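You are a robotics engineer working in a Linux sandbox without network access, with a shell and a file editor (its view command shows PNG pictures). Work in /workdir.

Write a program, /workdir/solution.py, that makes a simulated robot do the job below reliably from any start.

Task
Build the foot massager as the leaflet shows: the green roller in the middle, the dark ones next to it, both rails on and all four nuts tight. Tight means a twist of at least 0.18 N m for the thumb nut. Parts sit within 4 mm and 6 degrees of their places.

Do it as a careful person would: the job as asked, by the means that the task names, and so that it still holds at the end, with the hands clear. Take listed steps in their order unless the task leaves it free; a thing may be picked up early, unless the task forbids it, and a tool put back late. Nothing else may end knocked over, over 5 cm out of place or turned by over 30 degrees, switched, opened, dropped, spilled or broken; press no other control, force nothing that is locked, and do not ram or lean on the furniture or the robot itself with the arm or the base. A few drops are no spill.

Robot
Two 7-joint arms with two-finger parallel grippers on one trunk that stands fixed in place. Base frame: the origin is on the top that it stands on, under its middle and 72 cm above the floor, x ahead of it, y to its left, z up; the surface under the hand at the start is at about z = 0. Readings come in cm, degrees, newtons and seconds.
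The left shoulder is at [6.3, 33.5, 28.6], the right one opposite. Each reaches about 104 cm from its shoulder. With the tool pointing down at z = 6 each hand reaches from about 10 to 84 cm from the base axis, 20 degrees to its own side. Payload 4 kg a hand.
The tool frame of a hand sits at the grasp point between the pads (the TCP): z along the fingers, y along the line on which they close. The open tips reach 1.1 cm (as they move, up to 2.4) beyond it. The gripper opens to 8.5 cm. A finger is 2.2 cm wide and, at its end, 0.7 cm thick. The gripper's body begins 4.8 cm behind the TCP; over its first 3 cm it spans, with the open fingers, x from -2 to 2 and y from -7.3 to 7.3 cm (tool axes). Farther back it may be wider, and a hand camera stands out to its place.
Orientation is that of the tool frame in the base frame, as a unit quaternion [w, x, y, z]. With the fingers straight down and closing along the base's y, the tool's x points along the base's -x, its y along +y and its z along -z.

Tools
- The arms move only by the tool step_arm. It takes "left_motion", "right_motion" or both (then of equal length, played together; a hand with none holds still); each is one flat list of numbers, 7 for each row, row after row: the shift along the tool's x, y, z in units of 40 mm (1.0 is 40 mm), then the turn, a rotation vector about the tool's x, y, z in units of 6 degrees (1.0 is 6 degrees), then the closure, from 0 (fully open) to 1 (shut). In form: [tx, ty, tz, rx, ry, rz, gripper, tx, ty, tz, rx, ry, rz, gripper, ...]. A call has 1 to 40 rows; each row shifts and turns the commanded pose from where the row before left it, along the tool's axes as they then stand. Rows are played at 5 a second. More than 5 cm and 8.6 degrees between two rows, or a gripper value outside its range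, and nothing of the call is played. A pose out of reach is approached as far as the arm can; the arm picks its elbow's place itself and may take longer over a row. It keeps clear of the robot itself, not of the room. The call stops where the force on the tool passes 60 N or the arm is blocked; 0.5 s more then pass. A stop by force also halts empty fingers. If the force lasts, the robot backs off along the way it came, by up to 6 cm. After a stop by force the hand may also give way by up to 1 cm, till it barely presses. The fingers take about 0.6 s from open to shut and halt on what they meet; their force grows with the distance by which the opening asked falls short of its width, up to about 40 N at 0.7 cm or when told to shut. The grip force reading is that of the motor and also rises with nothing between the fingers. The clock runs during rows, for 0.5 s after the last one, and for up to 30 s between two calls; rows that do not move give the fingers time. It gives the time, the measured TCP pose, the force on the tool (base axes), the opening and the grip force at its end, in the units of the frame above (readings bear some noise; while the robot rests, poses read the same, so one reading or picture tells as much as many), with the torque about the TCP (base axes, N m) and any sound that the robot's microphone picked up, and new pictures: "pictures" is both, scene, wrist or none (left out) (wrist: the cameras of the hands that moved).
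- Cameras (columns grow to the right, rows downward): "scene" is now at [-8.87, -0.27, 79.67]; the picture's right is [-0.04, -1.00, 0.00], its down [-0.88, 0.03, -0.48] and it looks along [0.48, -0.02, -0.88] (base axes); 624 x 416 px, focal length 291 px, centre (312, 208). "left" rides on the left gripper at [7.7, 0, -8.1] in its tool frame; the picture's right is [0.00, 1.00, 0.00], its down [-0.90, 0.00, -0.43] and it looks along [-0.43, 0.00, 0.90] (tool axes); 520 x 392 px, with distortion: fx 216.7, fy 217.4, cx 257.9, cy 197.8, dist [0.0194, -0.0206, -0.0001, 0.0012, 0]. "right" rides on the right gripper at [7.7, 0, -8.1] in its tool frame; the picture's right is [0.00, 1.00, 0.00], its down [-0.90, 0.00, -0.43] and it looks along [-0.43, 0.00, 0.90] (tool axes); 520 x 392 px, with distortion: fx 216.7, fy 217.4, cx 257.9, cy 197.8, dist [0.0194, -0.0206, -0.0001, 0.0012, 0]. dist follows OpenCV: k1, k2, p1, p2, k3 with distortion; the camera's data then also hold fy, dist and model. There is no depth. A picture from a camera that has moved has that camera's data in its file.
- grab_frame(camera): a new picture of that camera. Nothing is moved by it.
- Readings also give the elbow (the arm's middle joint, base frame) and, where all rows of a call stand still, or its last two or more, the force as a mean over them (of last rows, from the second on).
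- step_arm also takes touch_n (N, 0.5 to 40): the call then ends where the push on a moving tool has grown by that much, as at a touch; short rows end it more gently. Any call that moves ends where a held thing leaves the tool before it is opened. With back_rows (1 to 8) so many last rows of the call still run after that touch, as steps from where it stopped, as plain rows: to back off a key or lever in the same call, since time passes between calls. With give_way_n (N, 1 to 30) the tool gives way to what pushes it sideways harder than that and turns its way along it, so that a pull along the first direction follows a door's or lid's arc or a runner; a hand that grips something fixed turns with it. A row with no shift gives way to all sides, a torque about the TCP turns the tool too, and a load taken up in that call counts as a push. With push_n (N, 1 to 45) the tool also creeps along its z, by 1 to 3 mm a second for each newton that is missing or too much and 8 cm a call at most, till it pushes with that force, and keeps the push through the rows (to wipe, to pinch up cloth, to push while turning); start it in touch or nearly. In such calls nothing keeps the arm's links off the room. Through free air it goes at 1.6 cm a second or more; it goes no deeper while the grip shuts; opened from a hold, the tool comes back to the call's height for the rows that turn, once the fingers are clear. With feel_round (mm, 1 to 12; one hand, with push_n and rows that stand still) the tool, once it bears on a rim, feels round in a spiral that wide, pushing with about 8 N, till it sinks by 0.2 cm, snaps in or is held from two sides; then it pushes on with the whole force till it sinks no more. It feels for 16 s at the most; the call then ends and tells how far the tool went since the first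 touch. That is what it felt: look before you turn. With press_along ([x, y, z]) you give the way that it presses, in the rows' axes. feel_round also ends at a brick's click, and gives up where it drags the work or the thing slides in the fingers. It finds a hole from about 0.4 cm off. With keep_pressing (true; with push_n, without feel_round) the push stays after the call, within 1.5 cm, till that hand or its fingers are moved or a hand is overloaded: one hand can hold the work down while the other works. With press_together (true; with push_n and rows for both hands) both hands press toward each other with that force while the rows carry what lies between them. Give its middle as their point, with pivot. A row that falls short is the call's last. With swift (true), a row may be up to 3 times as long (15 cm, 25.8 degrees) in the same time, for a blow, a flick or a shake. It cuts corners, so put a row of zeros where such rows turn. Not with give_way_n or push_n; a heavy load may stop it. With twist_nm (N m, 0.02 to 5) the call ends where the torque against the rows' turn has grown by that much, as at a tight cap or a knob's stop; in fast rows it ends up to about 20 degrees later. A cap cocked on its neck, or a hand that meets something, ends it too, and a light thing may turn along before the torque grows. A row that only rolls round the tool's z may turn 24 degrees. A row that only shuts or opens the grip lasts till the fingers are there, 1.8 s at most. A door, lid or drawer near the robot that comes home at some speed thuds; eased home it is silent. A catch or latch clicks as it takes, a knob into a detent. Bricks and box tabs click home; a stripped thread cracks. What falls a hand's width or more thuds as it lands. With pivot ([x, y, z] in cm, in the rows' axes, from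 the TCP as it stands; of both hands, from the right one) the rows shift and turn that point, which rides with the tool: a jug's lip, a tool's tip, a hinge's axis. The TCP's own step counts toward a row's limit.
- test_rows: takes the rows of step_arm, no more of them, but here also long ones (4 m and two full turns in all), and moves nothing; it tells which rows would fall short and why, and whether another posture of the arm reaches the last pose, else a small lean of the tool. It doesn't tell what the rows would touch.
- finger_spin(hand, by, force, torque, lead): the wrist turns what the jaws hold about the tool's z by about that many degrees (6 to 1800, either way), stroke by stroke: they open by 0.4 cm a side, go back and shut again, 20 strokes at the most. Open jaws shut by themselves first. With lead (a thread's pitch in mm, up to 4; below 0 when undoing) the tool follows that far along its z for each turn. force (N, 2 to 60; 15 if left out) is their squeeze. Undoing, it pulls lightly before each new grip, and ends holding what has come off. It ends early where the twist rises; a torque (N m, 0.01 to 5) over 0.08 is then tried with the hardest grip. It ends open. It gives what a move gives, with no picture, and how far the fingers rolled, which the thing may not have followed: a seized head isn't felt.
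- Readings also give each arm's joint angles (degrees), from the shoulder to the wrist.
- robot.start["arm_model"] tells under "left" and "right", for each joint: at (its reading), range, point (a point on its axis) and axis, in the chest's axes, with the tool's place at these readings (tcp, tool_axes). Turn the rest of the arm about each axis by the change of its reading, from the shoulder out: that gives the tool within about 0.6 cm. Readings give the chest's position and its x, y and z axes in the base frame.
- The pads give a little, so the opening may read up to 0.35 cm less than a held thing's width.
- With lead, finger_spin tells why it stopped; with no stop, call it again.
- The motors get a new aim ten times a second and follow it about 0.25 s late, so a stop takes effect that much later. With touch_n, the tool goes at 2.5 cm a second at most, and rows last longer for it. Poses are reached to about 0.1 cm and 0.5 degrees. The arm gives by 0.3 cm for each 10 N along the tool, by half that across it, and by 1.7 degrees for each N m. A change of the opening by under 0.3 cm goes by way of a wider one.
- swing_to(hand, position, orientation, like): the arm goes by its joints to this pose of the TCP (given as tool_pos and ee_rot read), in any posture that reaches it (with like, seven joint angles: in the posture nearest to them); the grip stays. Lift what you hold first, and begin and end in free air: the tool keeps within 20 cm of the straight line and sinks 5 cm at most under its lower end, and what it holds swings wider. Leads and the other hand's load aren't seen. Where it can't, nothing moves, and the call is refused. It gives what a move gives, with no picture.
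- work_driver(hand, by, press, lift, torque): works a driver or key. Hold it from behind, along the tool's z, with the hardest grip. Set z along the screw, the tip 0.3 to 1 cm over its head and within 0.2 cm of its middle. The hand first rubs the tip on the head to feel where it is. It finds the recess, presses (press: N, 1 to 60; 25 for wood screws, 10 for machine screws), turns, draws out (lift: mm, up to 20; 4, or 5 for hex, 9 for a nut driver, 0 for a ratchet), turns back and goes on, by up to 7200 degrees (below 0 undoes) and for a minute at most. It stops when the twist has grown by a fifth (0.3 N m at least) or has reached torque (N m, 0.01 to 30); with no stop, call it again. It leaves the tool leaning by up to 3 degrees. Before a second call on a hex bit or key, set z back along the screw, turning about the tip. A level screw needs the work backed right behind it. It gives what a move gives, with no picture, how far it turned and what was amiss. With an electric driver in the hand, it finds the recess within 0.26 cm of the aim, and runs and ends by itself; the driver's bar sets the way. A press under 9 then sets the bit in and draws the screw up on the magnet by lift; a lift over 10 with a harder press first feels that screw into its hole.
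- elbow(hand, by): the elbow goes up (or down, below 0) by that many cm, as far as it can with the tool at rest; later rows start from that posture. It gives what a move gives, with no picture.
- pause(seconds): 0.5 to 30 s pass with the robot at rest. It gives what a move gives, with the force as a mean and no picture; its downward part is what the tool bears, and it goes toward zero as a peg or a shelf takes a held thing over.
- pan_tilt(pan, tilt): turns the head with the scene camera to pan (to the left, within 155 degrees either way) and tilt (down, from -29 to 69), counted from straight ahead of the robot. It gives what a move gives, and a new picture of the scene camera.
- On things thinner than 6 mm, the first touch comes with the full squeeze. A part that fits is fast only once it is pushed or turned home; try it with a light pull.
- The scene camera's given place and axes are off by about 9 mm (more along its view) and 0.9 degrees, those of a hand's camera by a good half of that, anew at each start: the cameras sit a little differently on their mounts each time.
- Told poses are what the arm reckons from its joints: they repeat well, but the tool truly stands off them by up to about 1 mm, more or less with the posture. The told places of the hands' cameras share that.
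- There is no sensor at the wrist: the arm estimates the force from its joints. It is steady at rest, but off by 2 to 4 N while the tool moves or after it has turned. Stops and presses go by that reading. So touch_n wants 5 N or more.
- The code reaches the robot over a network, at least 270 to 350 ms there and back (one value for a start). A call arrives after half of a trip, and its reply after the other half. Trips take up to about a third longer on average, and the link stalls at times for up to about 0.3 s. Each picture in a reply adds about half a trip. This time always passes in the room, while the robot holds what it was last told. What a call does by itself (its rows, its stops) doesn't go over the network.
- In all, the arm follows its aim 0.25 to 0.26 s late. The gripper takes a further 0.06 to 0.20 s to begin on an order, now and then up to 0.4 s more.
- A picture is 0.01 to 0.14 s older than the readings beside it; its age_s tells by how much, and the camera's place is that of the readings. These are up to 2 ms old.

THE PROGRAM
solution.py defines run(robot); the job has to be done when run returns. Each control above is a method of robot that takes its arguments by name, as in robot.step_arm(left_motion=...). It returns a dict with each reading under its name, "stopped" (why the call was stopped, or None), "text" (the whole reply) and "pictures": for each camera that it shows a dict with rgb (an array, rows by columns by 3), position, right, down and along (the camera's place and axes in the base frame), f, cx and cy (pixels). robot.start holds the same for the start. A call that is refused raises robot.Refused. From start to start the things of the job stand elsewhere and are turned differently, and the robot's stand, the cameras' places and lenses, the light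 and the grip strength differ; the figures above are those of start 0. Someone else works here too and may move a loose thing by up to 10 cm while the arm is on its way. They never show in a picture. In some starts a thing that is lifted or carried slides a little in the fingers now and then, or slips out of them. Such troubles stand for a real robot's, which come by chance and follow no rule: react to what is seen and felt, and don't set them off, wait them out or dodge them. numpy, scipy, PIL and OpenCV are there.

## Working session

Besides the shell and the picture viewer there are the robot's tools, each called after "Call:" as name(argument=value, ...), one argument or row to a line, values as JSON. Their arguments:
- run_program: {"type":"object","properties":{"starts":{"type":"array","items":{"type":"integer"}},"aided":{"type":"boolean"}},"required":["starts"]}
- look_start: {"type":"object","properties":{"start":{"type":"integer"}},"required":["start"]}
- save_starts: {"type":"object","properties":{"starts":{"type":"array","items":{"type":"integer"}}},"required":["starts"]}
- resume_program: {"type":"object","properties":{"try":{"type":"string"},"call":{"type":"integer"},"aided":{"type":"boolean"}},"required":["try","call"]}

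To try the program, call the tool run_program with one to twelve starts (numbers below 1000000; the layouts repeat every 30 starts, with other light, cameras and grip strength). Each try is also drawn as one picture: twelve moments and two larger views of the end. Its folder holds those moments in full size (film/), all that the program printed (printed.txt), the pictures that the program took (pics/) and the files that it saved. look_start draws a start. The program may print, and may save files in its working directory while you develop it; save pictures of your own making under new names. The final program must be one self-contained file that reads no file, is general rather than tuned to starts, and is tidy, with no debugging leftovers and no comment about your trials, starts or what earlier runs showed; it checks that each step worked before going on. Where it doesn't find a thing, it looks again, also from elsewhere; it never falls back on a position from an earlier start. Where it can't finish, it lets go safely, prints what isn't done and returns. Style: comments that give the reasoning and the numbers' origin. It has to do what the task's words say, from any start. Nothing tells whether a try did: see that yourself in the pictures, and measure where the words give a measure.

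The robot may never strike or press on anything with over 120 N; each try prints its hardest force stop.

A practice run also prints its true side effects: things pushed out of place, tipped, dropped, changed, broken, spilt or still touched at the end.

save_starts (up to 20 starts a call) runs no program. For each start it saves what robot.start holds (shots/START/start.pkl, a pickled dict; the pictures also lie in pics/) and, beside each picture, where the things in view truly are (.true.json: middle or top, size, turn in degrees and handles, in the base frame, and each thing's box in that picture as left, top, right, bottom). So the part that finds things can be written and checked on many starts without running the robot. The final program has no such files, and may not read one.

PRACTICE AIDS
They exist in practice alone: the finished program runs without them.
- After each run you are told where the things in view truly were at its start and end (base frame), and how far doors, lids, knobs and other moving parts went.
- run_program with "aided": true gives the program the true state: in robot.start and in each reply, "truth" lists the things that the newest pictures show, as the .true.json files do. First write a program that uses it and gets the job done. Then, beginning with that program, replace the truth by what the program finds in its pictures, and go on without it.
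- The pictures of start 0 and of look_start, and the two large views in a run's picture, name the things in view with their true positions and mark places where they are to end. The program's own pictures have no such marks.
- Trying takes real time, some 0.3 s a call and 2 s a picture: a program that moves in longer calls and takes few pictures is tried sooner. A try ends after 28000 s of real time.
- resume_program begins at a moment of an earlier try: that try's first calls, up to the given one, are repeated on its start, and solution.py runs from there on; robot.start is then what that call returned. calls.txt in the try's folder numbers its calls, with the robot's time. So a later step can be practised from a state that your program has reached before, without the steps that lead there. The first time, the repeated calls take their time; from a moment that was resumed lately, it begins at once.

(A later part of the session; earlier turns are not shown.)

Call:
run_program(
  starts=[234,235,236,237,238,239,240,241,242,243,244,245],
)

```text
start 234: the program ran to its end; ended at 1335 s after 266 calls; force stops 0; side effects: none; picture: runs/035_start234/film.png
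truly, at the start (base frame, cm): massager frame middle [29.3, -1.6, 3.5], turned -85.0 degrees; ribbed roller middle [35.0, 34.4, 2.9], turned -90.0 degrees; toothed roller middle [35.0, 28.2, 2.9], turned -90.0 degrees; ribbed roller middle [35.0, 22.0, 2.9], turned -90.0 degrees; cover rail middle [31.0, 41.5, 2.2], turned 0.0 degrees; toothed roller middle [35.0, -22.0, 2.9], turned -90.0 degrees; jade roller middle [35.0, -28.2, 2.9], turned -90.0 degrees; cover rail middle [40.4, -39.3, 1.8], turned 20.0 degrees; thumb nut middle [21.0, 23.0, 1.4], turned -90.0 degrees; thumb nut middle [21.0, 31.0, 1.4], turned -90.0 degrees; thumb nut middle [21.0, -23.0, 1.4], turned -90.0 degrees; thumb nut middle [23.4, -28.1, 1.4], turned -138.0 degrees; odds and ends drawer middle [62.7, -13.8, 30.4], slid to 0.0 (shut 0.0, open 9.0); spare batteries drawer middle [62.7, -13.8, 37.0], slid to 0.0 (shut 0.0, open 9.0); rubber bands drawer middle [62.7, -4.6, 30.4], slid to 0.0 (shut 0.0, open 9.0); hose washers drawer middle [62.7, -4.6, 37.0], slid to 0.0 (shut 0.0, open 9.0)
truly, at the end (base frame, cm): massager frame middle [29.1, -1.9, 3.5], turned -86.0 degrees; ribbed roller middle [28.8, 3.7, 4.0], turned -86.0 degrees; toothed roller middle [28.4, 9.3, 4.0], turned -86.0 degrees; ribbed roller middle [29.6, -7.4, 4.0], turned -86.0 degrees; cover rail middle [36.6, -1.4, 5.2], turned -86.0 degrees; toothed roller middle [29.9, -13.0, 4.0], turned -86.0 degrees; jade roller middle [29.2, -1.9, 4.0], turned -86.0 degrees; cover rail middle [21.7, -2.4, 5.2], turned 94.0 degrees; thumb nut middle [37.1, -9.7, 6.6], turned -175.0 degrees; thumb nut middle [22.3, -10.7, 6.6], turned -86.0 degrees; thumb nut middle [35.9, 7.0, 6.6], turned -41.0 degrees; thumb nut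 middle [21.2, 6.0, 6.6], turned -155.0 degrees; flat batteries drawer middle [62.7, 13.8, 30.4], slid to 0.0 (shut 0.0, open 9.0); coat buttons drawer middle [62.7, 13.8, 37.0], slid to 0.0 (shut 0.0, open 9.0); odds and ends drawer middle [62.7, -13.8, 30.4], slid to 0.0 (shut 0.0, open 9.0); spare batteries drawer middle [62.7, -13.8, 37.0], slid to 0.0 (shut 0.0, open 9.0)
truly, parts that move: odds and ends drawer slides from 0 (shut) to 90 (open) mm: 0 at the start, 0 to 0 on the way, 0 at the end; spare batteries drawer slides from 0 (shut) to 90 (open) mm: 0 at the start, 0 to 0 on the way, 0 at the end; rubber bands drawer slides from 0 (shut) to 90 (open) mm: 0 at the start, 0 to 0 on the way, 0 at the end; hose washers drawer slides from 0 (shut) to 90 (open) mm: 0 at the start, 0 to 0 on the way, 0 at the end; flat batteries drawer slides from 0 (shut) to 90 (open) mm: 0 at the start, 0 to 0 on the way, 0 at the end; coat buttons drawer slides from 0 (shut) to 90 (open) mm: 0 at the start, 0 to 0 on the way, 0 at the end; spare pegs drawer slides from 0 (shut) to 90 (open) mm: 0 at the start, 0 to 0 on the way, 0 at the end
The foot massager is built.

start 235: the program ran to its end; ended at 1427 s after 274 calls; force stops 0; side effects: none; picture: runs/035_start235/film.png
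truly, at the start (base frame, cm): massager frame middle [27.1, -1.2, 3.5], turned -90.0 degrees; ribbed roller middle [35.0, 34.4, 2.9], turned -90.0 degrees; toothed roller middle [35.0, 28.2, 2.9], turned -90.0 degrees; ribbed roller middle [35.0, 22.0, 2.9], turned -90.0 degrees; cover rail middle [31.0, 41.5, 2.2], turned 0.0 degrees; toothed roller middle [39.7, -13.3, 2.3], turned 2.0 degrees; jade roller middle [38.9, -31.0, 2.2], turned 39.0 degrees; cover rail middle [31.0, -41.5, 2.2], turned 0.0 degrees; thumb nut middle [19.0, 20.0, 1.4], turned -136.0 degrees; thumb nut middle [21.0, 31.0, 1.4], turned -90.0 degrees; thumb nut middle [25.2, -23.4, 1.4], turned -17.0 degrees; thumb nut middle [25.3, -36.0, 1.4], turned 159.0 degrees; odds and ends drawer middle [62.7, -13.8, 30.4], slid to 0.0 (shut 0.0, open 9.0); spare batteries drawer middle [62.7, -13.8, 37.0], slid to 0.0 (shut 0.0, open 9.0); flat batteries drawer middle [62.7, 13.8, 30.4], slid to 0.0 (shut 0.0, open 9.0); rubber bands drawer middle [62.7, -4.6, 30.4], slid to 0.0 (shut 0.0, open 9.0)
truly, at the end (base frame, cm): massager frame middle [27.0, -1.2, 3.5], turned -90.0 degrees; ribbed roller middle [27.1, 4.4, 4.0], turned -90.0 degrees; toothed roller middle [27.1, 10.0, 4.0], turned -90.0 degrees; ribbed roller middle [27.1, -6.8, 4.0], turned -90.0 degrees; cover rail middle [19.5, -1.1, 5.2], turned -90.0 degrees; toothed roller middle [27.1, -12.4, 4.0], turned -90.0 degrees; jade roller middle [27.1, -1.2, 4.0], turned 90.0 degrees; cover rail middle [34.5, -1.2, 5.2], turned 90.0 degrees; thumb nut middle [34.4, -9.6, 6.6], turned 135.0 degrees; thumb nut middle [19.6, 7.2, 6.6], turned -92.0 degrees; thumb nut middle [34.4, 7.2, 6.6], turned -44.0 degrees; thumb nut middle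 [19.6, -9.6, 6.6], turned 153.0 degrees; flat batteries drawer middle [62.7, 13.8, 30.4], slid to 0.0 (shut 0.0, open 9.0); coat buttons drawer middle [62.7, 13.8, 37.0], slid to 0.0 (shut 0.0, open 9.0); odds and ends drawer middle [62.7, -13.8, 30.4], slid to 0.0 (shut 0.0, open 9.0); spare batteries drawer middle [62.7, -13.8, 37.0], slid to 0.0 (shut 0.0, open 9.0)
truly, parts that move: odds and ends drawer slides from 0 (shut) to 90 (open) mm: 0 at the start, 0 to 0 on the way, 0 at the end; spare batteries drawer slides from 0 (shut) to 90 (open) mm: 0 at the start, 0 to 0 on the way, 0 at the end; flat batteries drawer slides from 0 (shut) to 90 (open) mm: 0 at the start, 0 to 0 on the way, 0 at the end; rubber bands drawer slides from 0 (shut) to 90 (open) mm: 0 at the start, 0 to 0 on the way, 0 at the end; coat buttons drawer slides from 0 (shut) to 90 (open) mm: 0 at the start, 0 to 0 on the way, 0 at the end; spare pegs drawer slides from 0 (shut) to 90 (open) mm: 0 at the start, 0 to 0 on the way, 0 at the end
The foot massager is built.

start 236: the program ran to its end; ended at 1384 s after 270 calls; force stops 0; side effects: none; picture: runs/035_start236/film.png
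truly, at the start (base frame, cm): massager frame middle [32.8, -0.2, 3.5], turned -88.0 degrees; ribbed roller middle [40.0, 34.4, 2.9], turned -90.0 degrees; toothed roller middle [40.0, 28.2, 2.9], turned -90.0 degrees; ribbed roller middle [40.0, 22.0, 2.9], turned -90.0 degrees; cover rail middle [32.3, 43.0, 1.7], turned 171.0 degrees; toothed roller middle [40.0, -22.0, 2.9], turned -90.0 degrees; jade roller middle [40.0, -28.2, 2.9], turned -90.0 degrees; cover rail middle [36.1, -37.8, 1.6], turned -169.0 degrees; thumb nut middle [23.9, 20.2, 1.4], turned -17.0 degrees; thumb nut middle [26.0, 31.0, 1.4], turned -90.0 degrees; thumb nut middle [12.0, -7.9, 0.9], turned -152.0 degrees; thumb nut middle [24.4, -28.5, 1.4], turned -35.0 degrees; odds and ends drawer middle [67.7, -13.8, 30.4], slid to 0.0 (shut 0.0, open 9.0); spare batteries drawer middle [67.7, -13.8, 37.0], slid to 0.0 (shut 0.0, open 9.0); rubber bands drawer middle [67.7, -4.6, 30.4], slid to 0.0 (shut 0.0, open 9.0); hose washers drawer middle [67.7, -4.6, 37.0], slid to 0.0 (shut 0.0, open 9.0)
truly, at the end (base frame, cm): massager frame middle [32.8, -0.2, 3.5], turned -88.0 degrees; ribbed roller middle [32.7, 5.4, 4.0], turned -88.0 degrees; toothed roller middle [32.5, 11.0, 4.0], turned -88.0 degrees; ribbed roller middle [33.0, -5.8, 4.0], turned -88.0 degrees; cover rail middle [25.4, -0.3, 5.2], turned 92.0 degrees; toothed roller middle [33.2, -11.4, 4.0], turned -88.0 degrees; jade roller middle [32.8, -0.2, 4.0], turned -88.0 degrees; cover rail middle [40.3, 0.1, 5.2], turned -88.0 degrees; thumb nut middle [25.6, -8.8, 6.6], turned -136.0 degrees; thumb nut middle [39.9, 8.4, 6.6], turned -112.0 degrees; thumb nut middle [40.4, -8.3, 6.6], turned 113.0 degrees; thumb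 nut middle [25.1, 8.0, 6.6], turned -42.0 degrees; green roller tray middle [36.0, 31.5, 1.6], turned -90.0 degrees; green spares tray middle [36.0, -31.5, 1.6], turned -90.0 degrees; odds and ends drawer middle [67.7, -13.8, 30.4], slid to 0.0 (shut 0.0, open 9.0); flat batteries drawer middle [67.7, 13.8, 30.4], slid to 0.0 (shut 0.0, open 9.0)
truly, parts that move: odds and ends drawer slides from 0 (shut) to 90 (open) mm: 0 at the start, 0 to 0 on the way, 0 at the end; spare batteries drawer slides from 0 (shut) to 90 (open) mm: 0 at the start, 0 to 0 on the way, 0 at the end; rubber bands drawer slides from 0 (shut) to 90 (open) mm: 0 at the start, 0 to 0 on the way, 0 at the end; hose washers drawer slides from 0 (shut) to 90 (open) mm: 0 at the start, 0 to 0 on the way, 0 at the end; flat batteries drawer slides from 0 (shut) to 90 (open) mm: 0 at the start, 0 to 0 on the way, 0 at the end; coat buttons drawer slides from 0 (shut) to 90 (open) mm: 0 at the start, 0 to 0 on the way, 0 at the end; spare pegs drawer slides from 0 (shut) to 90 (open) mm: 0 at the start, 0 to 0 on the way, 0 at the end
The foot massager is built.

start 237: the program ran to its end; ended at 1444 s after 290 calls; force stops 0; side effects: none; picture: runs/035_start237/film.png
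truly, at the start (base frame, cm): massager frame middle [27.1, 8.1, 3.5], turned -91.0 degrees; ribbed roller middle [35.0, 44.4, 2.9], turned -90.0 degrees; toothed roller middle [35.0, 38.2, 2.9], turned -90.0 degrees; ribbed roller middle [35.0, 32.0, 2.9], turned -90.0 degrees; cover rail middle [33.1, 56.5, 0.5], turned -179.0 degrees; toothed roller middle [35.0, -12.0, 2.9], turned -90.0 degrees; jade roller middle [35.0, -18.2, 2.9], turned -90.0 degrees; cover rail middle [38.7, -34.3, 1.6], turned -3.0 degrees; thumb nut middle [21.0, 33.0, 1.4], turned -90.0 degrees; thumb nut middle [21.0, 41.0, 1.4], turned -90.0 degrees; thumb nut middle [20.4, -10.6, 1.4], turned -39.0 degrees; thumb nut middle [27.4, -24.9, 1.4], turned -147.0 degrees; rubber bands drawer middle [62.7, 5.4, 30.4], slid to 0.0 (shut 0.0, open 9.0); odds and ends drawer middle [62.7, -3.8, 30.4], slid to 0.0 (shut 0.0, open 9.0); spare batteries drawer middle [62.7, -3.8, 37.0], slid to 0.0 (shut 0.0, open 9.0); spare pegs drawer middle [62.7, 14.6, 30.4], slid to 0.0 (shut 0.0, open 9.0)
truly, at the end (base frame, cm): massager frame middle [27.0, 8.1, 3.5], turned -91.0 degrees; ribbed roller middle [27.2, 13.7, 4.0], turned -91.0 degrees; toothed roller middle [27.3, 19.3, 4.0], turned -91.0 degrees; ribbed roller middle [27.0, 2.5, 4.0], turned -91.0 degrees; cover rail middle [19.6, 8.2, 5.2], turned 89.0 degrees; toothed roller middle [26.9, -3.1, 4.0], turned -91.0 degrees; jade roller middle [27.1, 8.1, 4.0], turned -91.0 degrees; cover rail middle [34.5, 8.0, 5.2], turned 89.0 degrees; thumb nut middle [19.8, 16.6, 6.6], turned -111.0 degrees; thumb nut middle [34.6, 16.3, 6.6], turned -168.0 degrees; thumb nut middle [34.3, -0.5, 6.6], turned -149.0 degrees; thumb nut middle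 [19.5, -0.2, 6.6], turned 180.0 degrees; flat batteries drawer middle [62.7, 23.8, 30.4], slid to 0.0 (shut 0.0, open 9.0); coat buttons drawer middle [62.7, 23.8, 37.0], slid to 0.0 (shut 0.0, open 9.0); odds and ends drawer middle [62.7, -3.8, 30.4], slid to 0.0 (shut 0.0, open 9.0); spare batteries drawer middle [62.7, -3.8, 37.0], slid to 0.0 (shut 0.0, open 9.0)
truly, parts that move: rubber bands drawer slides from 0 (shut) to 90 (open) mm: 0 at the start, 0 to 0 on the way, 0 at the end; odds and ends drawer slides from 0 (shut) to 90 (open) mm: 0 at the start, 0 to 0 on the way, 0 at the end; spare batteries drawer slides from 0 (shut) to 90 (open) mm: 0 at the start, 0 to 0 on the way, 0 at the end; spare pegs drawer slides from 0 (shut) to 90 (open) mm: 0 at the start, 0 to 0 on the way, 0 at the end; flat batteries drawer slides from 0 (shut) to 90 (open) mm: 0 at the start, 0 to 0 on the way, 0 at the end; coat buttons drawer slides from 0 (shut) to 90 (open) mm: 0 at the start, 0 to 0 on the way, 0 at the end; tap washers drawer slides from 0 (shut) to 90 (open) mm: 0 at the start, 0 to 0 on the way, 0 at the end
Trying again: the jade slipped out of the fingers.
The foot massager is built.

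start 238: the program ran to its end; ended at 1456 s after 286 calls; force stops 0; side effects: none; picture: runs/035_start238/film.png
truly, at the start (base frame, cm): massager frame middle [28.5, 0.0, 3.5], turned -90.0 degrees; ribbed roller middle [35.0, 34.4, 2.9], turned -90.0 degrees; toothed roller middle [35.0, 28.2, 2.9], turned -90.0 degrees; ribbed roller middle [35.0, 22.0, 2.9], turned -90.0 degrees; cover rail middle [31.0, 41.5, 2.2], turned 0.0 degrees; toothed roller middle [26.2, -15.4, 1.7], turned -91.0 degrees; jade roller middle [35.0, -28.2, 2.9], turned -90.0 degrees; cover rail middle [38.8, -38.0, 1.7], turned -14.0 degrees; thumb nut middle [16.9, 10.6, 0.9], turned 52.0 degrees; thumb nut middle [21.0, 31.0, 1.4], turned -90.0 degrees; thumb nut middle [21.0, -23.0, 1.4], turned -90.0 degrees; thumb nut middle [23.2, -28.1, 1.4], turned -64.0 degrees; rubber bands drawer middle [62.7, -4.6, 30.4], slid to 0.0 (shut 0.0, open 9.0); odds and ends drawer middle [62.7, -13.8, 30.4], slid to 0.0 (shut 0.0, open 9.0); foot massager leaflet middle [55.9, 0.0, 13.3], turned -90.0 degrees; flat batteries drawer middle [62.7, 13.8, 30.4], slid to 0.0 (shut 0.0, open 9.0)
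truly, at the end (base frame, cm): massager frame middle [28.5, 0.2, 3.5], turned -89.0 degrees; ribbed roller middle [28.4, 5.8, 4.0], turned -89.0 degrees; toothed roller middle [28.7, -10.9, 4.0], turned -89.0 degrees; ribbed roller middle [28.6, -5.3, 4.0], turned -89.0 degrees; cover rail middle [35.9, 0.3, 5.2], turned -89.0 degrees; toothed roller middle [28.3, 11.4, 4.0], turned 91.0 degrees; jade roller middle [28.5, 0.3, 4.0], turned -89.0 degrees; cover rail middle [21.0, 0.2, 5.2], turned 91.0 degrees; thumb nut middle [36.0, -8.1, 6.6], turned 31.0 degrees; thumb nut middle [21.2, -8.3, 6.6], turned -119.0 degrees; thumb nut middle [35.7, 8.7, 6.6], turned -46.0 degrees; thumb nut middle [20.9, 8.5, 6.6], turned -69.0 degrees; odds and ends drawer middle [62.7, -13.8, 30.4], slid to 0.0 (shut 0.0, open 9.0); flat batteries drawer middle [62.7, 13.8, 30.4], slid to 0.0 (shut 0.0, open 9.0); spare batteries drawer middle [62.7, -13.8, 37.0], slid to 0.0 (shut 0.0, open 9.0); coat buttons drawer middle [62.7, 13.8, 37.0], slid to 0.0 (shut 0.0, open 9.0)
truly, parts that move: rubber bands drawer slides from 0 (shut) to 90 (open) mm: 0 at the start, 0 to 0 on the way, 0 at the end; odds and ends drawer slides from 0 (shut) to 90 (open) mm: 0 at the start, 0 to 0 on the way, 0 at the end; flat batteries drawer slides from 0 (shut) to 90 (open) mm: 0 at the start, 0 to 0 on the way, 0 at the end; coat buttons drawer slides from 0 (shut) to 90 (open) mm: 0 at the start, 0 to 0 on the way, 0 at the end; spare batteries drawer slides from 0 (shut) to 90 (open) mm: 0 at the start, 0 to 0 on the way, 0 at the end; spare pegs drawer slides from 0 (shut) to 90 (open) mm: 0 at the start, 0 to 0 on the way, 0 at the end
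Trying again: the nut slipped out of the fingers.
The foot massager is built.

start 239: the program ran to its end; ended at 1384 s after 280 calls; force stops 0; side effects: none; picture: runs/035_start239/film.png
truly, at the start (base frame, cm): massager frame middle [30.8, 3.7, 3.5], turned -82.0 degrees; ribbed roller middle [35.0, 39.4, 2.9], turned -90.0 degrees; toothed roller middle [35.0, 33.2, 2.9], turned -90.0 degrees; ribbed roller middle [35.0, 27.0, 2.9], turned -90.0 degrees; cover rail middle [31.0, 46.5, 2.2], turned 0.0 degrees; toothed roller middle [35.0, -17.0, 2.9], turned -90.0 degrees; jade roller middle [35.0, -23.2, 2.9], turned -90.0 degrees; cover rail middle [34.0, -42.0, 0.5], turned 180.0 degrees; thumb nut middle [21.0, 28.0, 1.4], turned -90.0 degrees; thumb nut middle [21.0, 36.0, 1.4], turned -90.0 degrees; thumb nut middle [21.0, -18.0, 1.4], turned -90.0 degrees; thumb nut middle [23.6, -27.6, 1.4], turned -42.0 degrees; rubber bands drawer middle [62.7, 0.4, 30.4], slid to 0.0 (shut 0.0, open 9.0); odds and ends drawer middle [62.7, -8.8, 30.4], slid to 0.0 (shut 0.0, open 9.0); foot massager leaflet middle [56.5, 3.4, 13.3], turned -89.0 degrees; hose washers drawer middle [62.7, 0.4, 37.0], slid to 0.0 (shut 0.0, open 9.0)
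truly, at the end (base frame, cm): massager frame middle [30.7, 3.7, 3.5], turned -82.0 degrees; ribbed roller middle [30.0, 9.3, 4.0], turned -82.0 degrees; toothed roller middle [29.2, 14.9, 4.0], turned -82.0 degrees; ribbed roller middle [31.6, -1.8, 4.0], turned -82.0 degrees; cover rail middle [38.1, 4.9, 5.2], turned -82.0 degrees; toothed roller middle [32.4, -7.3, 4.0], turned -82.0 degrees; jade roller middle [30.8, 3.8, 4.0], turned -82.0 degrees; cover rail middle [23.4, 2.7, 5.2], turned -82.0 degrees; thumb nut middle [39.2, -3.5, 6.6], turned 150.0 degrees; thumb nut middle [22.2, 11.0, 6.6], turned -120.0 degrees; thumb nut middle [36.9, 13.1, 6.6], turned -34.0 degrees; thumb nut middle [24.6, -5.6, 6.6], turned -82.0 degrees; flat batteries drawer middle [62.7, 18.8, 30.4], slid to 0.0 (shut 0.0, open 9.0); coat buttons drawer middle [62.7, 18.8, 37.0], slid to 0.0 (shut 0.0, open 9.0); odds and ends drawer middle [62.7, -8.8, 30.4], slid to 0.0 (shut 0.0, open 9.0); spare batteries drawer middle [62.7, -8.8, 37.0], slid to 0.0 (shut 0.0, open 9.0)
truly, parts that move: rubber bands drawer slides from 0 (shut) to 90 (open) mm: 0 at the start, 0 to 0 on the way, 0 at the end; odds and ends drawer slides from 0 (shut) to 90 (open) mm: 0 at the start, 0 to 0 on the way, 0 at the end; hose washers drawer slides from 0 (shut) to 90 (open) mm: 0 at the start, 0 to 0 on the way, 0 at the end; flat batteries drawer slides from 0 (shut) to 90 (open) mm: 0 at the start, 0 to 0 on the way, 0 at the end; coat buttons drawer slides from 0 (shut) to 90 (open) mm: 0 at the start, 0 to 0 on the way, 0 at the end; spare pegs drawer slides from 0 (shut) to 90 (open) mm: 0 at the start, 0 to 0 on the way, 0 at the end; spare batteries drawer slides from 0 (shut) to 90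 (open) mm: 0 at the start, 0 to 0 on the way, 0 at the end; tap washers drawer slides from 0 (shut) to 90 (open) mm: 0 at the start, 0 to 0 on the way, 0 at the end
The foot massager is built.

start 240: the program ran to its end; ended at 1377 s after 267 calls; force stops 0; side effects: none; picture: runs/035_start240/film.png
truly, at the start (base frame, cm): massager frame middle [36.3, 3.3, 3.5], turned -86.0 degrees; ribbed roller middle [40.0, 39.4, 2.9], turned -90.0 degrees; toothed roller middle [40.0, 33.2, 2.9], turned -90.0 degrees; ribbed roller middle [40.0, 27.0, 2.9], turned -90.0 degrees; cover rail middle [36.0, 46.5, 2.2], turned 0.0 degrees; toothed roller middle [40.0, -17.0, 2.9], turned -90.0 degrees; jade roller middle [40.0, -23.2, 2.9], turned -90.0 degrees; cover rail middle [34.5, -40.5, 1.5], turned -22.0 degrees; thumb nut middle [26.0, 28.0, 1.4], turned -90.0 degrees; thumb nut middle [26.0, 36.0, 1.4], turned -90.0 degrees; thumb nut middle [26.0, -18.0, 1.4], turned -90.0 degrees; thumb nut middle [26.8, -23.6, 1.4], turned -131.0 degrees; odds and ends drawer middle [67.7, -8.8, 30.4], slid to 0.0 (shut 0.0, open 9.0); spare batteries drawer middle [67.7, -8.8, 37.0], slid to 0.0 (shut 0.0, open 9.0); rubber bands drawer middle [67.7, 0.4, 30.4], slid to 0.0 (shut 0.0, open 9.0); rechargeable battery middle [64.2, 20.5, 31.5], turned 90.0 degrees
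truly, at the end (base frame, cm): massager frame middle [36.1, 3.4, 3.5], turned -86.0 degrees; ribbed roller middle [36.6, -2.2, 4.0], turned -86.0 degrees; toothed roller middle [35.4, 14.5, 4.0], turned -86.0 degrees; ribbed roller middle [35.8, 9.0, 4.0], turned -86.0 degrees; cover rail middle [43.6, 3.9, 5.2], turned -86.0 degrees; toothed roller middle [36.9, -7.8, 4.0], turned -86.0 degrees; jade roller middle [36.2, 3.3, 4.0], turned -86.0 degrees; cover rail middle [28.6, 2.9, 5.2], turned 94.0 degrees; thumb nut middle [42.9, 12.2, 6.6], turned 175.0 degrees; thumb nut middle [28.2, 11.2, 6.6], turned -105.0 degrees; thumb nut middle [44.1, -4.5, 6.6], turned -150.0 degrees; thumb nut middle [29.3, -5.5, 6.6], turned -179.0 degrees; flat batteries drawer middle [67.7, 18.8, 30.4], slid to 0.0 (shut 0.0, open 9.0); green spares tray middle [36.0, -26.5, 1.6], turned -90.0 degrees; green roller tray middle [36.0, 36.5, 1.6], turned -90.0 degrees; coat buttons drawer middle [67.7, 18.8, 37.0], slid to 0.0 (shut 0.0, open 9.0)
truly, parts that move: odds and ends drawer slides from 0 (shut) to 90 (open) mm: 0 at the start, 0 to 0 on the way, 0 at the end; spare batteries drawer slides from 0 (shut) to 90 (open) mm: 0 at the start, 0 to 0 on the way, 0 at the end; rubber bands drawer slides from 0 (shut) to 90 (open) mm: 0 at the start, 0 to 0 on the way, 0 at the end; flat batteries drawer slides from 0 (shut) to 90 (open) mm: 0 at the start, 0 to 0 on the way, 0 at the end; coat buttons drawer slides from 0 (shut) to 90 (open) mm: 0 at the start, 0 to 0 on the way, 0 at the end; spare pegs drawer slides from 0 (shut) to 90 (open) mm: 0 at the start, 0 to 0 on the way, 0 at the end
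The foot massager is built.

start 241: the program ran to its end; ended at 1362 s after 266 calls; force stops 0; side effects: none; picture: runs/035_start241/film.png
truly, at the start (base frame, cm): massager frame middle [28.1, -0.1, 3.5], turned -88.0 degrees; ribbed roller middle [35.0, 34.4, 2.9], turned -90.0 degrees; toothed roller middle [35.0, 28.2, 2.9], turned -90.0 degrees; ribbed roller middle [35.0, 22.0, 2.9], turned -90.0 degrees; cover rail middle [31.0, 41.5, 2.2], turned 0.0 degrees; toothed roller middle [35.0, -22.0, 2.9], turned -90.0 degrees; jade roller middle [35.0, -28.2, 2.9], turned -90.0 degrees; cover rail middle [37.6, -44.0, 1.5], turned -113.0 degrees; thumb nut middle [21.0, 23.0, 1.4], turned -90.0 degrees; thumb nut middle [21.0, 31.0, 1.4], turned -90.0 degrees; thumb nut middle [19.6, -16.8, 1.1], turned 124.0 degrees; thumb nut middle [19.9, -36.0, 1.4], turned -16.0 degrees; rechargeable battery middle [59.2, 15.5, 31.5], turned 90.0 degrees; spare batteries drawer middle [62.7, -13.8, 37.0], slid to 0.0 (shut 0.0, open 9.0); odds and ends drawer middle [62.7, -13.8, 30.4], slid to 0.0 (shut 0.0, open 9.0); hose washers drawer middle [62.7, -4.6, 37.0], slid to 0.0 (shut 0.0, open 9.0)
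truly, at the end (base frame, cm): massager frame middle [28.1, 0.0, 3.5], turned -88.0 degrees; ribbed roller middle [28.0, 5.5, 4.0], turned -88.0 degrees; toothed roller middle [27.8, 11.2, 4.0], turned -88.0 degrees; ribbed roller middle [28.3, -5.6, 4.0], turned -88.0 degrees; cover rail middle [35.5, 0.2, 5.2], turned -88.0 degrees; toothed roller middle [28.5, -11.2, 4.0], turned -88.0 degrees; jade roller middle [28.1, 0.0, 4.0], turned -88.0 degrees; cover rail middle [20.7, -0.2, 5.2], turned 92.0 degrees; thumb nut middle [35.7, -8.2, 6.6], turned -179.0 degrees; thumb nut middle [35.2, 8.6, 6.6], turned -152.0 degrees; thumb nut middle [20.4, 8.2, 6.6], turned -163.0 degrees; thumb nut middle [20.9, -8.6, 6.6], turned -51.0 degrees; flat batteries drawer middle [62.7, 13.8, 30.4], slid to 0.0 (shut 0.0, open 9.0); odds and ends drawer middle [62.7, -13.8, 30.4], slid to 0.0 (shut 0.0, open 9.0); coat buttons drawer middle [62.7, 13.8, 37.0], slid to 0.0 (shut 0.0, open 9.0); spare batteries drawer middle [62.7, -13.8, 37.0], slid to 0.0 (shut 0.0, open 9.0)
truly, parts that move: spare batteries drawer slides from 0 (shut) to 90 (open) mm: 0 at the start, 0 to 0 on the way, 0 at the end; odds and ends drawer slides from 0 (shut) to 90 (open) mm: 0 at the start, 0 to 0 on the way, 0 at the end; hose washers drawer slides from 0 (shut) to 90 (open) mm: 0 at the start, 0 to 0 on the way, 0 at the end; flat batteries drawer slides from 0 (shut) to 90 (open) mm: 0 at the start, 0 to 0 on the way, 0 at the end; coat buttons drawer slides from 0 (shut) to 90 (open) mm: 0 at the start, 0 to 0 on the way, 0 at the end; rubber bands drawer slides from 0 (shut) to 90 (open) mm: 0 at the start, 0 to 0 on the way, 0 at the end; spare pegs drawer slides from 0 (shut) to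 90 (open) mm: 0 at the start, 0 to 0 on the way, 0 at the end
The foot massager is built.

start 242: the program ran to its end; ended at 1367 s after 275 calls; force stops 0; side effects: none; picture: runs/035_start242/film.png
truly, at the start (base frame, cm): massager frame middle [28.5, -10.0, 3.5], turned -90.0 degrees; ribbed roller middle [35.0, 24.4, 2.9], turned -90.0 degrees; toothed roller middle [35.0, 18.2, 2.9], turned -90.0 degrees; ribbed roller middle [35.0, 12.0, 2.9], turned -90.0 degrees; cover rail middle [31.0, 31.5, 2.2], turned 0.0 degrees; toothed roller middle [35.0, -32.0, 2.9], turned -90.0 degrees; jade roller middle [43.9, -42.4, 2.7], turned -45.0 degrees; cover rail middle [31.0, -51.5, 2.2], turned 0.0 degrees; thumb nut middle [21.0, 13.0, 1.4], turned -90.0 degrees; thumb nut middle [21.0, 21.0, 1.4], turned -90.0 degrees; thumb nut middle [24.8, -26.8, 0.9], turned -72.0 degrees; thumb nut middle [24.3, -44.3, 1.4], turned -176.0 degrees; odds and ends drawer middle [62.7, -23.8, 30.4], slid to 0.0 (shut 0.0, open 9.0); spare batteries drawer middle [62.7, -23.8, 37.0], slid to 0.0 (shut 0.0, open 9.0); rubber bands drawer middle [62.7, -14.6, 30.4], slid to 0.0 (shut 0.0, open 9.0); hose washers drawer middle [62.7, -14.6, 37.0], slid to 0.0 (shut 0.0, open 9.0)
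truly, at the end (base frame, cm): massager frame middle [28.4, -10.0, 3.5], turned -90.0 degrees; ribbed roller middle [28.5, -4.4, 4.0], turned -90.0 degrees; toothed roller middle [28.5, 1.2, 4.0], turned -90.0 degrees; ribbed roller middle [28.5, -15.6, 4.0], turned -90.0 degrees; cover rail middle [21.0, -9.9, 5.2], turned -90.0 degrees; toothed roller middle [28.5, -21.2, 4.0], turned -90.0 degrees; jade roller middle [28.5, -10.0, 4.0], turned 90.0 degrees; cover rail middle [35.9, -10.0, 5.2], turned 90.0 degrees; thumb nut middle [35.8, -1.6, 6.6], turned -51.0 degrees; thumb nut middle [21.0, -18.4, 6.6], turned -66.0 degrees; thumb nut middle [21.0, -1.6, 6.6], turned -2.0 degrees; thumb nut middle [35.8, -18.4, 6.6], turned -168.0 degrees; flat batteries drawer middle [62.7, 3.8, 30.4], slid to 0.0 (shut 0.0, open 9.0); odds and ends drawer middle [62.7, -23.8, 30.4], slid to 0.0 (shut 0.0, open 9.0); coat buttons drawer middle [62.7, 3.8, 37.0], slid to 0.0 (shut 0.0, open 9.0); spare batteries drawer middle [62.7, -23.8, 37.0], slid to 0.0 (shut 0.0, open 9.0)
truly, parts that move: odds and ends drawer slides from 0 (shut) to 90 (open) mm: 0 at the start, 0 to 0 on the way, 0 at the end; spare batteries drawer slides from 0 (shut) to 90 (open) mm: 0 at the start, 0 to 0 on the way, 0 at the end; rubber bands drawer slides from 0 (shut) to 90 (open) mm: 0 at the start, 0 to 0 on the way, 0 at the end; hose washers drawer slides from 0 (shut) to 90 (open) mm: 0 at the start, 0 to 0 on the way, 0 at the end; flat batteries drawer slides from 0 (shut) to 90 (open) mm: 0 at the start, 0 to 0 on the way, 0 at the end; coat buttons drawer slides from 0 (shut) to 90 (open) mm: 0 at the start, 0 to 0 on the way, 0 at the end; spare pegs drawer slides from 0 (shut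) to 90 (open) mm: 0 at the start, 0 to 0 on the way, 0 at the end
The foot massager is built.

start 243: the program ran to its end; ended at 1488 s after 328 calls; force stops 0; side effects: none; picture: runs/035_start243/film.png
truly, at the start (base frame, cm): massager frame middle [27.1, -0.6, 3.5], turned -82.0 degrees; ribbed roller middle [35.0, 34.4, 2.9], turned -90.0 degrees; toothed roller middle [35.0, 28.2, 2.9], turned -90.0 degrees; ribbed roller middle [35.0, 22.0, 2.9], turned -90.0 degrees; cover rail middle [24.5, 43.3, 1.8], turned 173.0 degrees; toothed roller middle [35.0, -22.0, 2.9], turned -90.0 degrees; jade roller middle [35.0, -28.2, 2.9], turned -90.0 degrees; cover rail middle [29.4, -48.6, 1.1], turned 161.0 degrees; thumb nut middle [21.0, 23.0, 1.4], turned -90.0 degrees; thumb nut middle [21.0, 31.0, 1.4], turned -90.0 degrees; thumb nut middle [18.7, -22.4, 1.4], turned -11.0 degrees; thumb nut middle [25.2, -34.8, 1.4], turned -11.0 degrees; hose washers drawer middle [62.7, -4.6, 37.0], slid to 0.0 (shut 0.0, open 9.0); spare batteries drawer middle [62.7, -13.8, 37.0], slid to 0.0 (shut 0.0, open 9.0); rubber bands drawer middle [62.7, -4.6, 30.4], slid to 0.0 (shut 0.0, open 9.0); flat batteries drawer middle [62.7, 13.8, 30.4], slid to 0.0 (shut 0.0, open 9.0)
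truly, at the end (base frame, cm): massager frame middle [27.0, -0.6, 3.5], turned -81.0 degrees; ribbed roller middle [26.2, 4.9, 4.0], turned -82.0 degrees; toothed roller middle [25.4, 10.4, 4.0], turned -82.0 degrees; ribbed roller middle [27.9, -6.2, 4.0], turned -82.0 degrees; cover rail middle [19.7, -1.7, 5.2], turned 98.0 degrees; toothed roller middle [28.7, -11.7, 4.0], turned -82.0 degrees; jade roller middle [27.0, -0.6, 4.0], turned -82.0 degrees; cover rail middle [34.4, 0.4, 5.2], turned -82.0 degrees; thumb nut middle [35.5, -7.8, 6.6], turned -174.0 degrees; thumb nut middle [18.4, 6.6, 6.6], turned -83.0 degrees; thumb nut middle [33.0, 8.8, 6.6], turned -37.0 degrees; thumb nut middle [20.9, -10.0, 6.6], turned -36.0 degrees; flat batteries drawer middle [62.7, 13.8, 30.4], slid to 0.0 (shut 0.0, open 9.0); coat buttons drawer middle [62.7, 13.8, 37.0], slid to 0.0 (shut 0.0, open 9.0); odds and ends drawer middle [62.7, -13.8, 30.4], slid to 0.0 (shut 0.0, open 9.0); spare batteries drawer middle [62.7, -13.8, 37.0], slid to 0.0 (shut 0.0, open 9.0)
truly, parts that move: hose washers drawer slides from 0 (shut) to 90 (open) mm: 0 at the start, 0 to 0 on the way, 0 at the end; spare batteries drawer slides from 0 (shut) to 90 (open) mm: 0 at the start, 0 to 0 on the way, 0 at the end; rubber bands drawer slides from 0 (shut) to 90 (open) mm: 0 at the start, 0 to 0 on the way, 0 at the end; flat batteries drawer slides from 0 (shut) to 90 (open) mm: 0 at the start, 0 to 0 on the way, 0 at the end; coat buttons drawer slides from 0 (shut) to 90 (open) mm: 0 at the start, 0 to 0 on the way, 0 at the end; spare pegs drawer slides from 0 (shut) to 90 (open) mm: 0 at the start, 0 to 0 on the way, 0 at the end; odds and ends drawer slides from 0 (shut) to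 90 (open) mm: 0 at the start, 0 to 0 on the way, 0 at the end
The foot massager is built.

start 244: the program ran to its end; ended at 1320 s after 268 calls; force stops 0; side effects: none; picture: runs/035_start244/film.png
truly, at the start (base frame, cm): massager frame middle [32.5, -2.3, 3.5], turned -84.0 degrees; ribbed roller middle [35.0, 34.4, 2.9], turned -90.0 degrees; toothed roller middle [35.0, 28.2, 2.9], turned -90.0 degrees; ribbed roller middle [35.0, 22.0, 2.9], turned -90.0 degrees; cover rail middle [31.0, 41.5, 2.2], turned 0.0 degrees; toothed roller middle [35.0, -22.0, 2.9], turned -90.0 degrees; jade roller middle [38.1, -34.2, 2.2], turned -93.0 degrees; cover rail middle [35.8, -42.6, 1.4], turned -26.0 degrees; thumb nut middle [7.2, 8.1, 0.9], turned -147.0 degrees; thumb nut middle [21.0, 31.0, 1.4], turned -90.0 degrees; thumb nut middle [19.4, -25.2, 1.4], turned -137.0 degrees; thumb nut middle [20.0, -33.3, 1.4], turned 27.0 degrees; odds and ends drawer middle [62.7, -13.8, 30.4], slid to 0.0 (shut 0.0, open 9.0); spare batteries drawer middle [62.7, -13.8, 37.0], slid to 0.0 (shut 0.0, open 9.0); flat batteries drawer middle [62.7, 13.8, 30.4], slid to 0.0 (shut 0.0, open 9.0); rubber bands drawer middle [62.7, -4.6, 30.4], slid to 0.0 (shut 0.0, open 9.0)
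truly, at the end (base frame, cm): massager frame middle [32.5, -2.2, 3.5], turned -84.0 degrees; ribbed roller middle [32.0, 3.4, 4.0], turned -84.0 degrees; toothed roller middle [31.5, 8.9, 4.0], turned -84.0 degrees; ribbed roller middle [33.2, -7.8, 4.0], turned -84.0 degrees; cover rail middle [40.0, -1.5, 5.2], turned -84.0 degrees; toothed roller middle [33.8, -13.3, 4.0], turned -84.0 degrees; jade roller middle [32.6, -2.2, 4.0], turned -84.0 degrees; cover rail middle [25.2, -3.0, 5.2], turned 96.0 degrees; thumb nut middle [26.0, -11.4, 6.6], turned 139.0 degrees; thumb nut middle [24.3, 5.4, 6.6], turned -86.0 degrees; thumb nut middle [39.0, 6.9, 6.6], turned -176.0 degrees; thumb nut middle [40.8, -9.8, 6.6], turned 127.0 degrees; flat batteries drawer middle [62.7, 13.8, 30.4], slid to 0.0 (shut 0.0, open 9.0); coat buttons drawer middle [62.7, 13.8, 37.0], slid to 0.0 (shut 0.0, open 9.0); odds and ends drawer middle [62.7, -13.8, 30.4], slid to 0.0 (shut 0.0, open 9.0); sewing button middle [65.5, 12.1, 35.7], turned -150.0 degrees
truly, parts that move: odds and ends drawer slides from 0 (shut) to 90 (open) mm: 0 at the start, 0 to 0 on the way, 0 at the end; spare batteries drawer slides from 0 (shut) to 90 (open) mm: 0 at the start, 0 to 0 on the way, 0 at the end; flat batteries drawer slides from 0 (shut) to 90 (open) mm: 0 at the start, 0 to 0 on the way, 0 at the end; rubber bands drawer slides from 0 (shut) to 90 (open) mm: 0 at the start, 0 to 0 on the way, 0 at the end; coat buttons drawer slides from 0 (shut) to 90 (open) mm: 0 at the start, 0 to 0 on the way, 0 at the end; spare pegs drawer slides from 0 (shut) to 90 (open) mm: 0 at the start, 0 to 0 on the way, 0 at the end; tap washers drawer slides from 0 (shut) to 90 (open) mm: 0 at the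 start, 0 to 0 on the way, 0 at the end
The foot massager is built.

start 245: the program ran to its end; ended at 1374 s after 276 calls; force stops 0; side effects: none; picture: runs/035_start245/film.png
truly, at the start (base frame, cm): massager frame middle [32.1, 9.6, 3.5], turned -95.0 degrees; ribbed roller middle [35.0, 44.4, 2.9], turned -90.0 degrees; toothed roller middle [35.0, 38.2, 2.9], turned -90.0 degrees; ribbed roller middle [35.0, 32.0, 2.9], turned -90.0 degrees; cover rail middle [31.0, 51.5, 2.2], turned 0.0 degrees; toothed roller middle [35.0, -12.0, 2.9], turned -90.0 degrees; jade roller middle [35.0, -18.2, 2.9], turned -90.0 degrees; cover rail middle [26.8, -36.1, 1.4], turned 89.0 degrees; thumb nut middle [21.0, 33.0, 1.4], turned -90.0 degrees; thumb nut middle [21.0, 41.0, 1.4], turned -90.0 degrees; thumb nut middle [12.8, -2.5, 0.9], turned -21.0 degrees; thumb nut middle [23.6, -19.6, 1.4], turned 75.0 degrees; odds and ends drawer middle [62.7, -3.8, 30.4], slid to 0.0 (shut 0.0, open 9.0); flat batteries drawer middle [62.7, 23.8, 30.4], slid to 0.0 (shut 0.0, open 9.0); spare batteries drawer middle [62.7, -3.8, 37.0], slid to 0.0 (shut 0.0, open 9.0); spare pegs drawer middle [62.7, 14.6, 30.4], slid to 0.0 (shut 0.0, open 9.0)
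truly, at the end (base frame, cm): massager frame middle [32.0, 9.6, 3.5], turned -95.0 degrees; ribbed roller middle [31.6, 4.0, 4.0], turned -95.0 degrees; toothed roller middle [33.1, 20.7, 4.0], turned -95.0 degrees; ribbed roller middle [32.6, 15.2, 4.0], turned -95.0 degrees; cover rail middle [39.5, 8.9, 5.2], turned -95.0 degrees; toothed roller middle [31.1, -1.5, 4.0], turned -95.0 degrees; jade roller middle [32.1, 9.6, 4.0], turned -95.0 degrees; cover rail middle [24.6, 10.2, 5.2], turned -95.0 degrees; thumb nut middle [23.9, 1.9, 6.6], turned -119.0 degrees; thumb nut middle [25.4, 18.6, 6.6], turned -138.0 degrees; thumb nut middle [40.1, 17.3, 6.6], turned -4.0 degrees; thumb nut middle [38.7, 0.6, 6.6], turned -6.0 degrees; odds and ends drawer middle [62.7, -3.8, 30.4], slid to 0.0 (shut 0.0, open 9.0); flat batteries drawer middle [62.7, 23.8, 30.4], slid to 0.0 (shut 0.0, open 9.0); spare batteries drawer middle [62.7, -3.8, 37.0], slid to 0.0 (shut 0.0, open 9.0); coat buttons drawer middle [62.7, 23.8, 37.0], slid to 0.0 (shut 0.0, open 9.0)
truly, parts that move: odds and ends drawer slides from 0 (shut) to 90 (open) mm: 0 at the start, 0 to 0 on the way, 0 at the end; flat batteries drawer slides from 0 (shut) to 90 (open) mm: 0 at the start, 0 to 0 on the way, 0 at the end; spare batteries drawer slides from 0 (shut) to 90 (open) mm: 0 at the start, 0 to 0 on the way, 0 at the end; spare pegs drawer slides from 0 (shut) to 90 (open) mm: 0 at the start, 0 to 0 on the way, 0 at the end; coat buttons drawer slides from 0 (shut) to 90 (open) mm: 0 at the start, 0 to 0 on the way, 0 at the end; tap washers drawer slides from 0 (shut) to 90 (open) mm: 0 at the start, 0 to 0 on the way, 0 at the end
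The foot massager is built.
```

```bash
cd /workdir; md5sum solution.py; cat src/*.py | md5sum; ls runs/035_start243; cat runs/035_start243/printed.txt; for d in runs/035_start*; do echo "$d calls $(wc -l < $d/calls.txt) spins $(grep -c finger_spin $d/calls.txt)"; done; sed -n 1,6p runs/035_start243/calls.txt | cut -c1-250; grep finger_spin runs/035_start243/calls.txt | cut -c1-250
```

```text
0ed4a64673f0899159382d88ea712455  solution.py
0ed4a64673f0899159382d88ea712455  -
calls.txt
film
film.png
pics
printed.txt
solution.py
The foot massager is built.
runs/035_start234 calls 266 spins 12
runs/035_start235 calls 274 spins 12
runs/035_start236 calls 270 spins 12
runs/035_start237 calls 290 spins 12
runs/035_start238 calls 286 spins 12
runs/035_start239 calls 280 spins 12
runs/035_start240 calls 267 spins 12
runs/035_start241 calls 266 spins 12
runs/035_start242 calls 275 spins 12
runs/035_start243 calls 328 spins 12
runs/035_start244 calls 268 spins 12
runs/035_start245 calls 276 spins 12
1 6.1 s step_arm
2 15.9 s step_arm
3 19.6 s step_arm
4 21.5 s step_arm
5 25.0 s step_arm
6 30.1 s step_arm
232 634.5 s finger_spin
233 706.9 s finger_spin
234 755.9 s finger_spin
261 879.6 s finger_spin
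262 951.9 s finger_spin
263 990.4 s finger_spin
291 1114.2 s finger_spin
292 1186.4 s finger_spin
293 1236.0 s finger_spin
319 1354.4 s finger_spin
320 1426.5 s finger_spin
321 1471.5 s finger_spin
```

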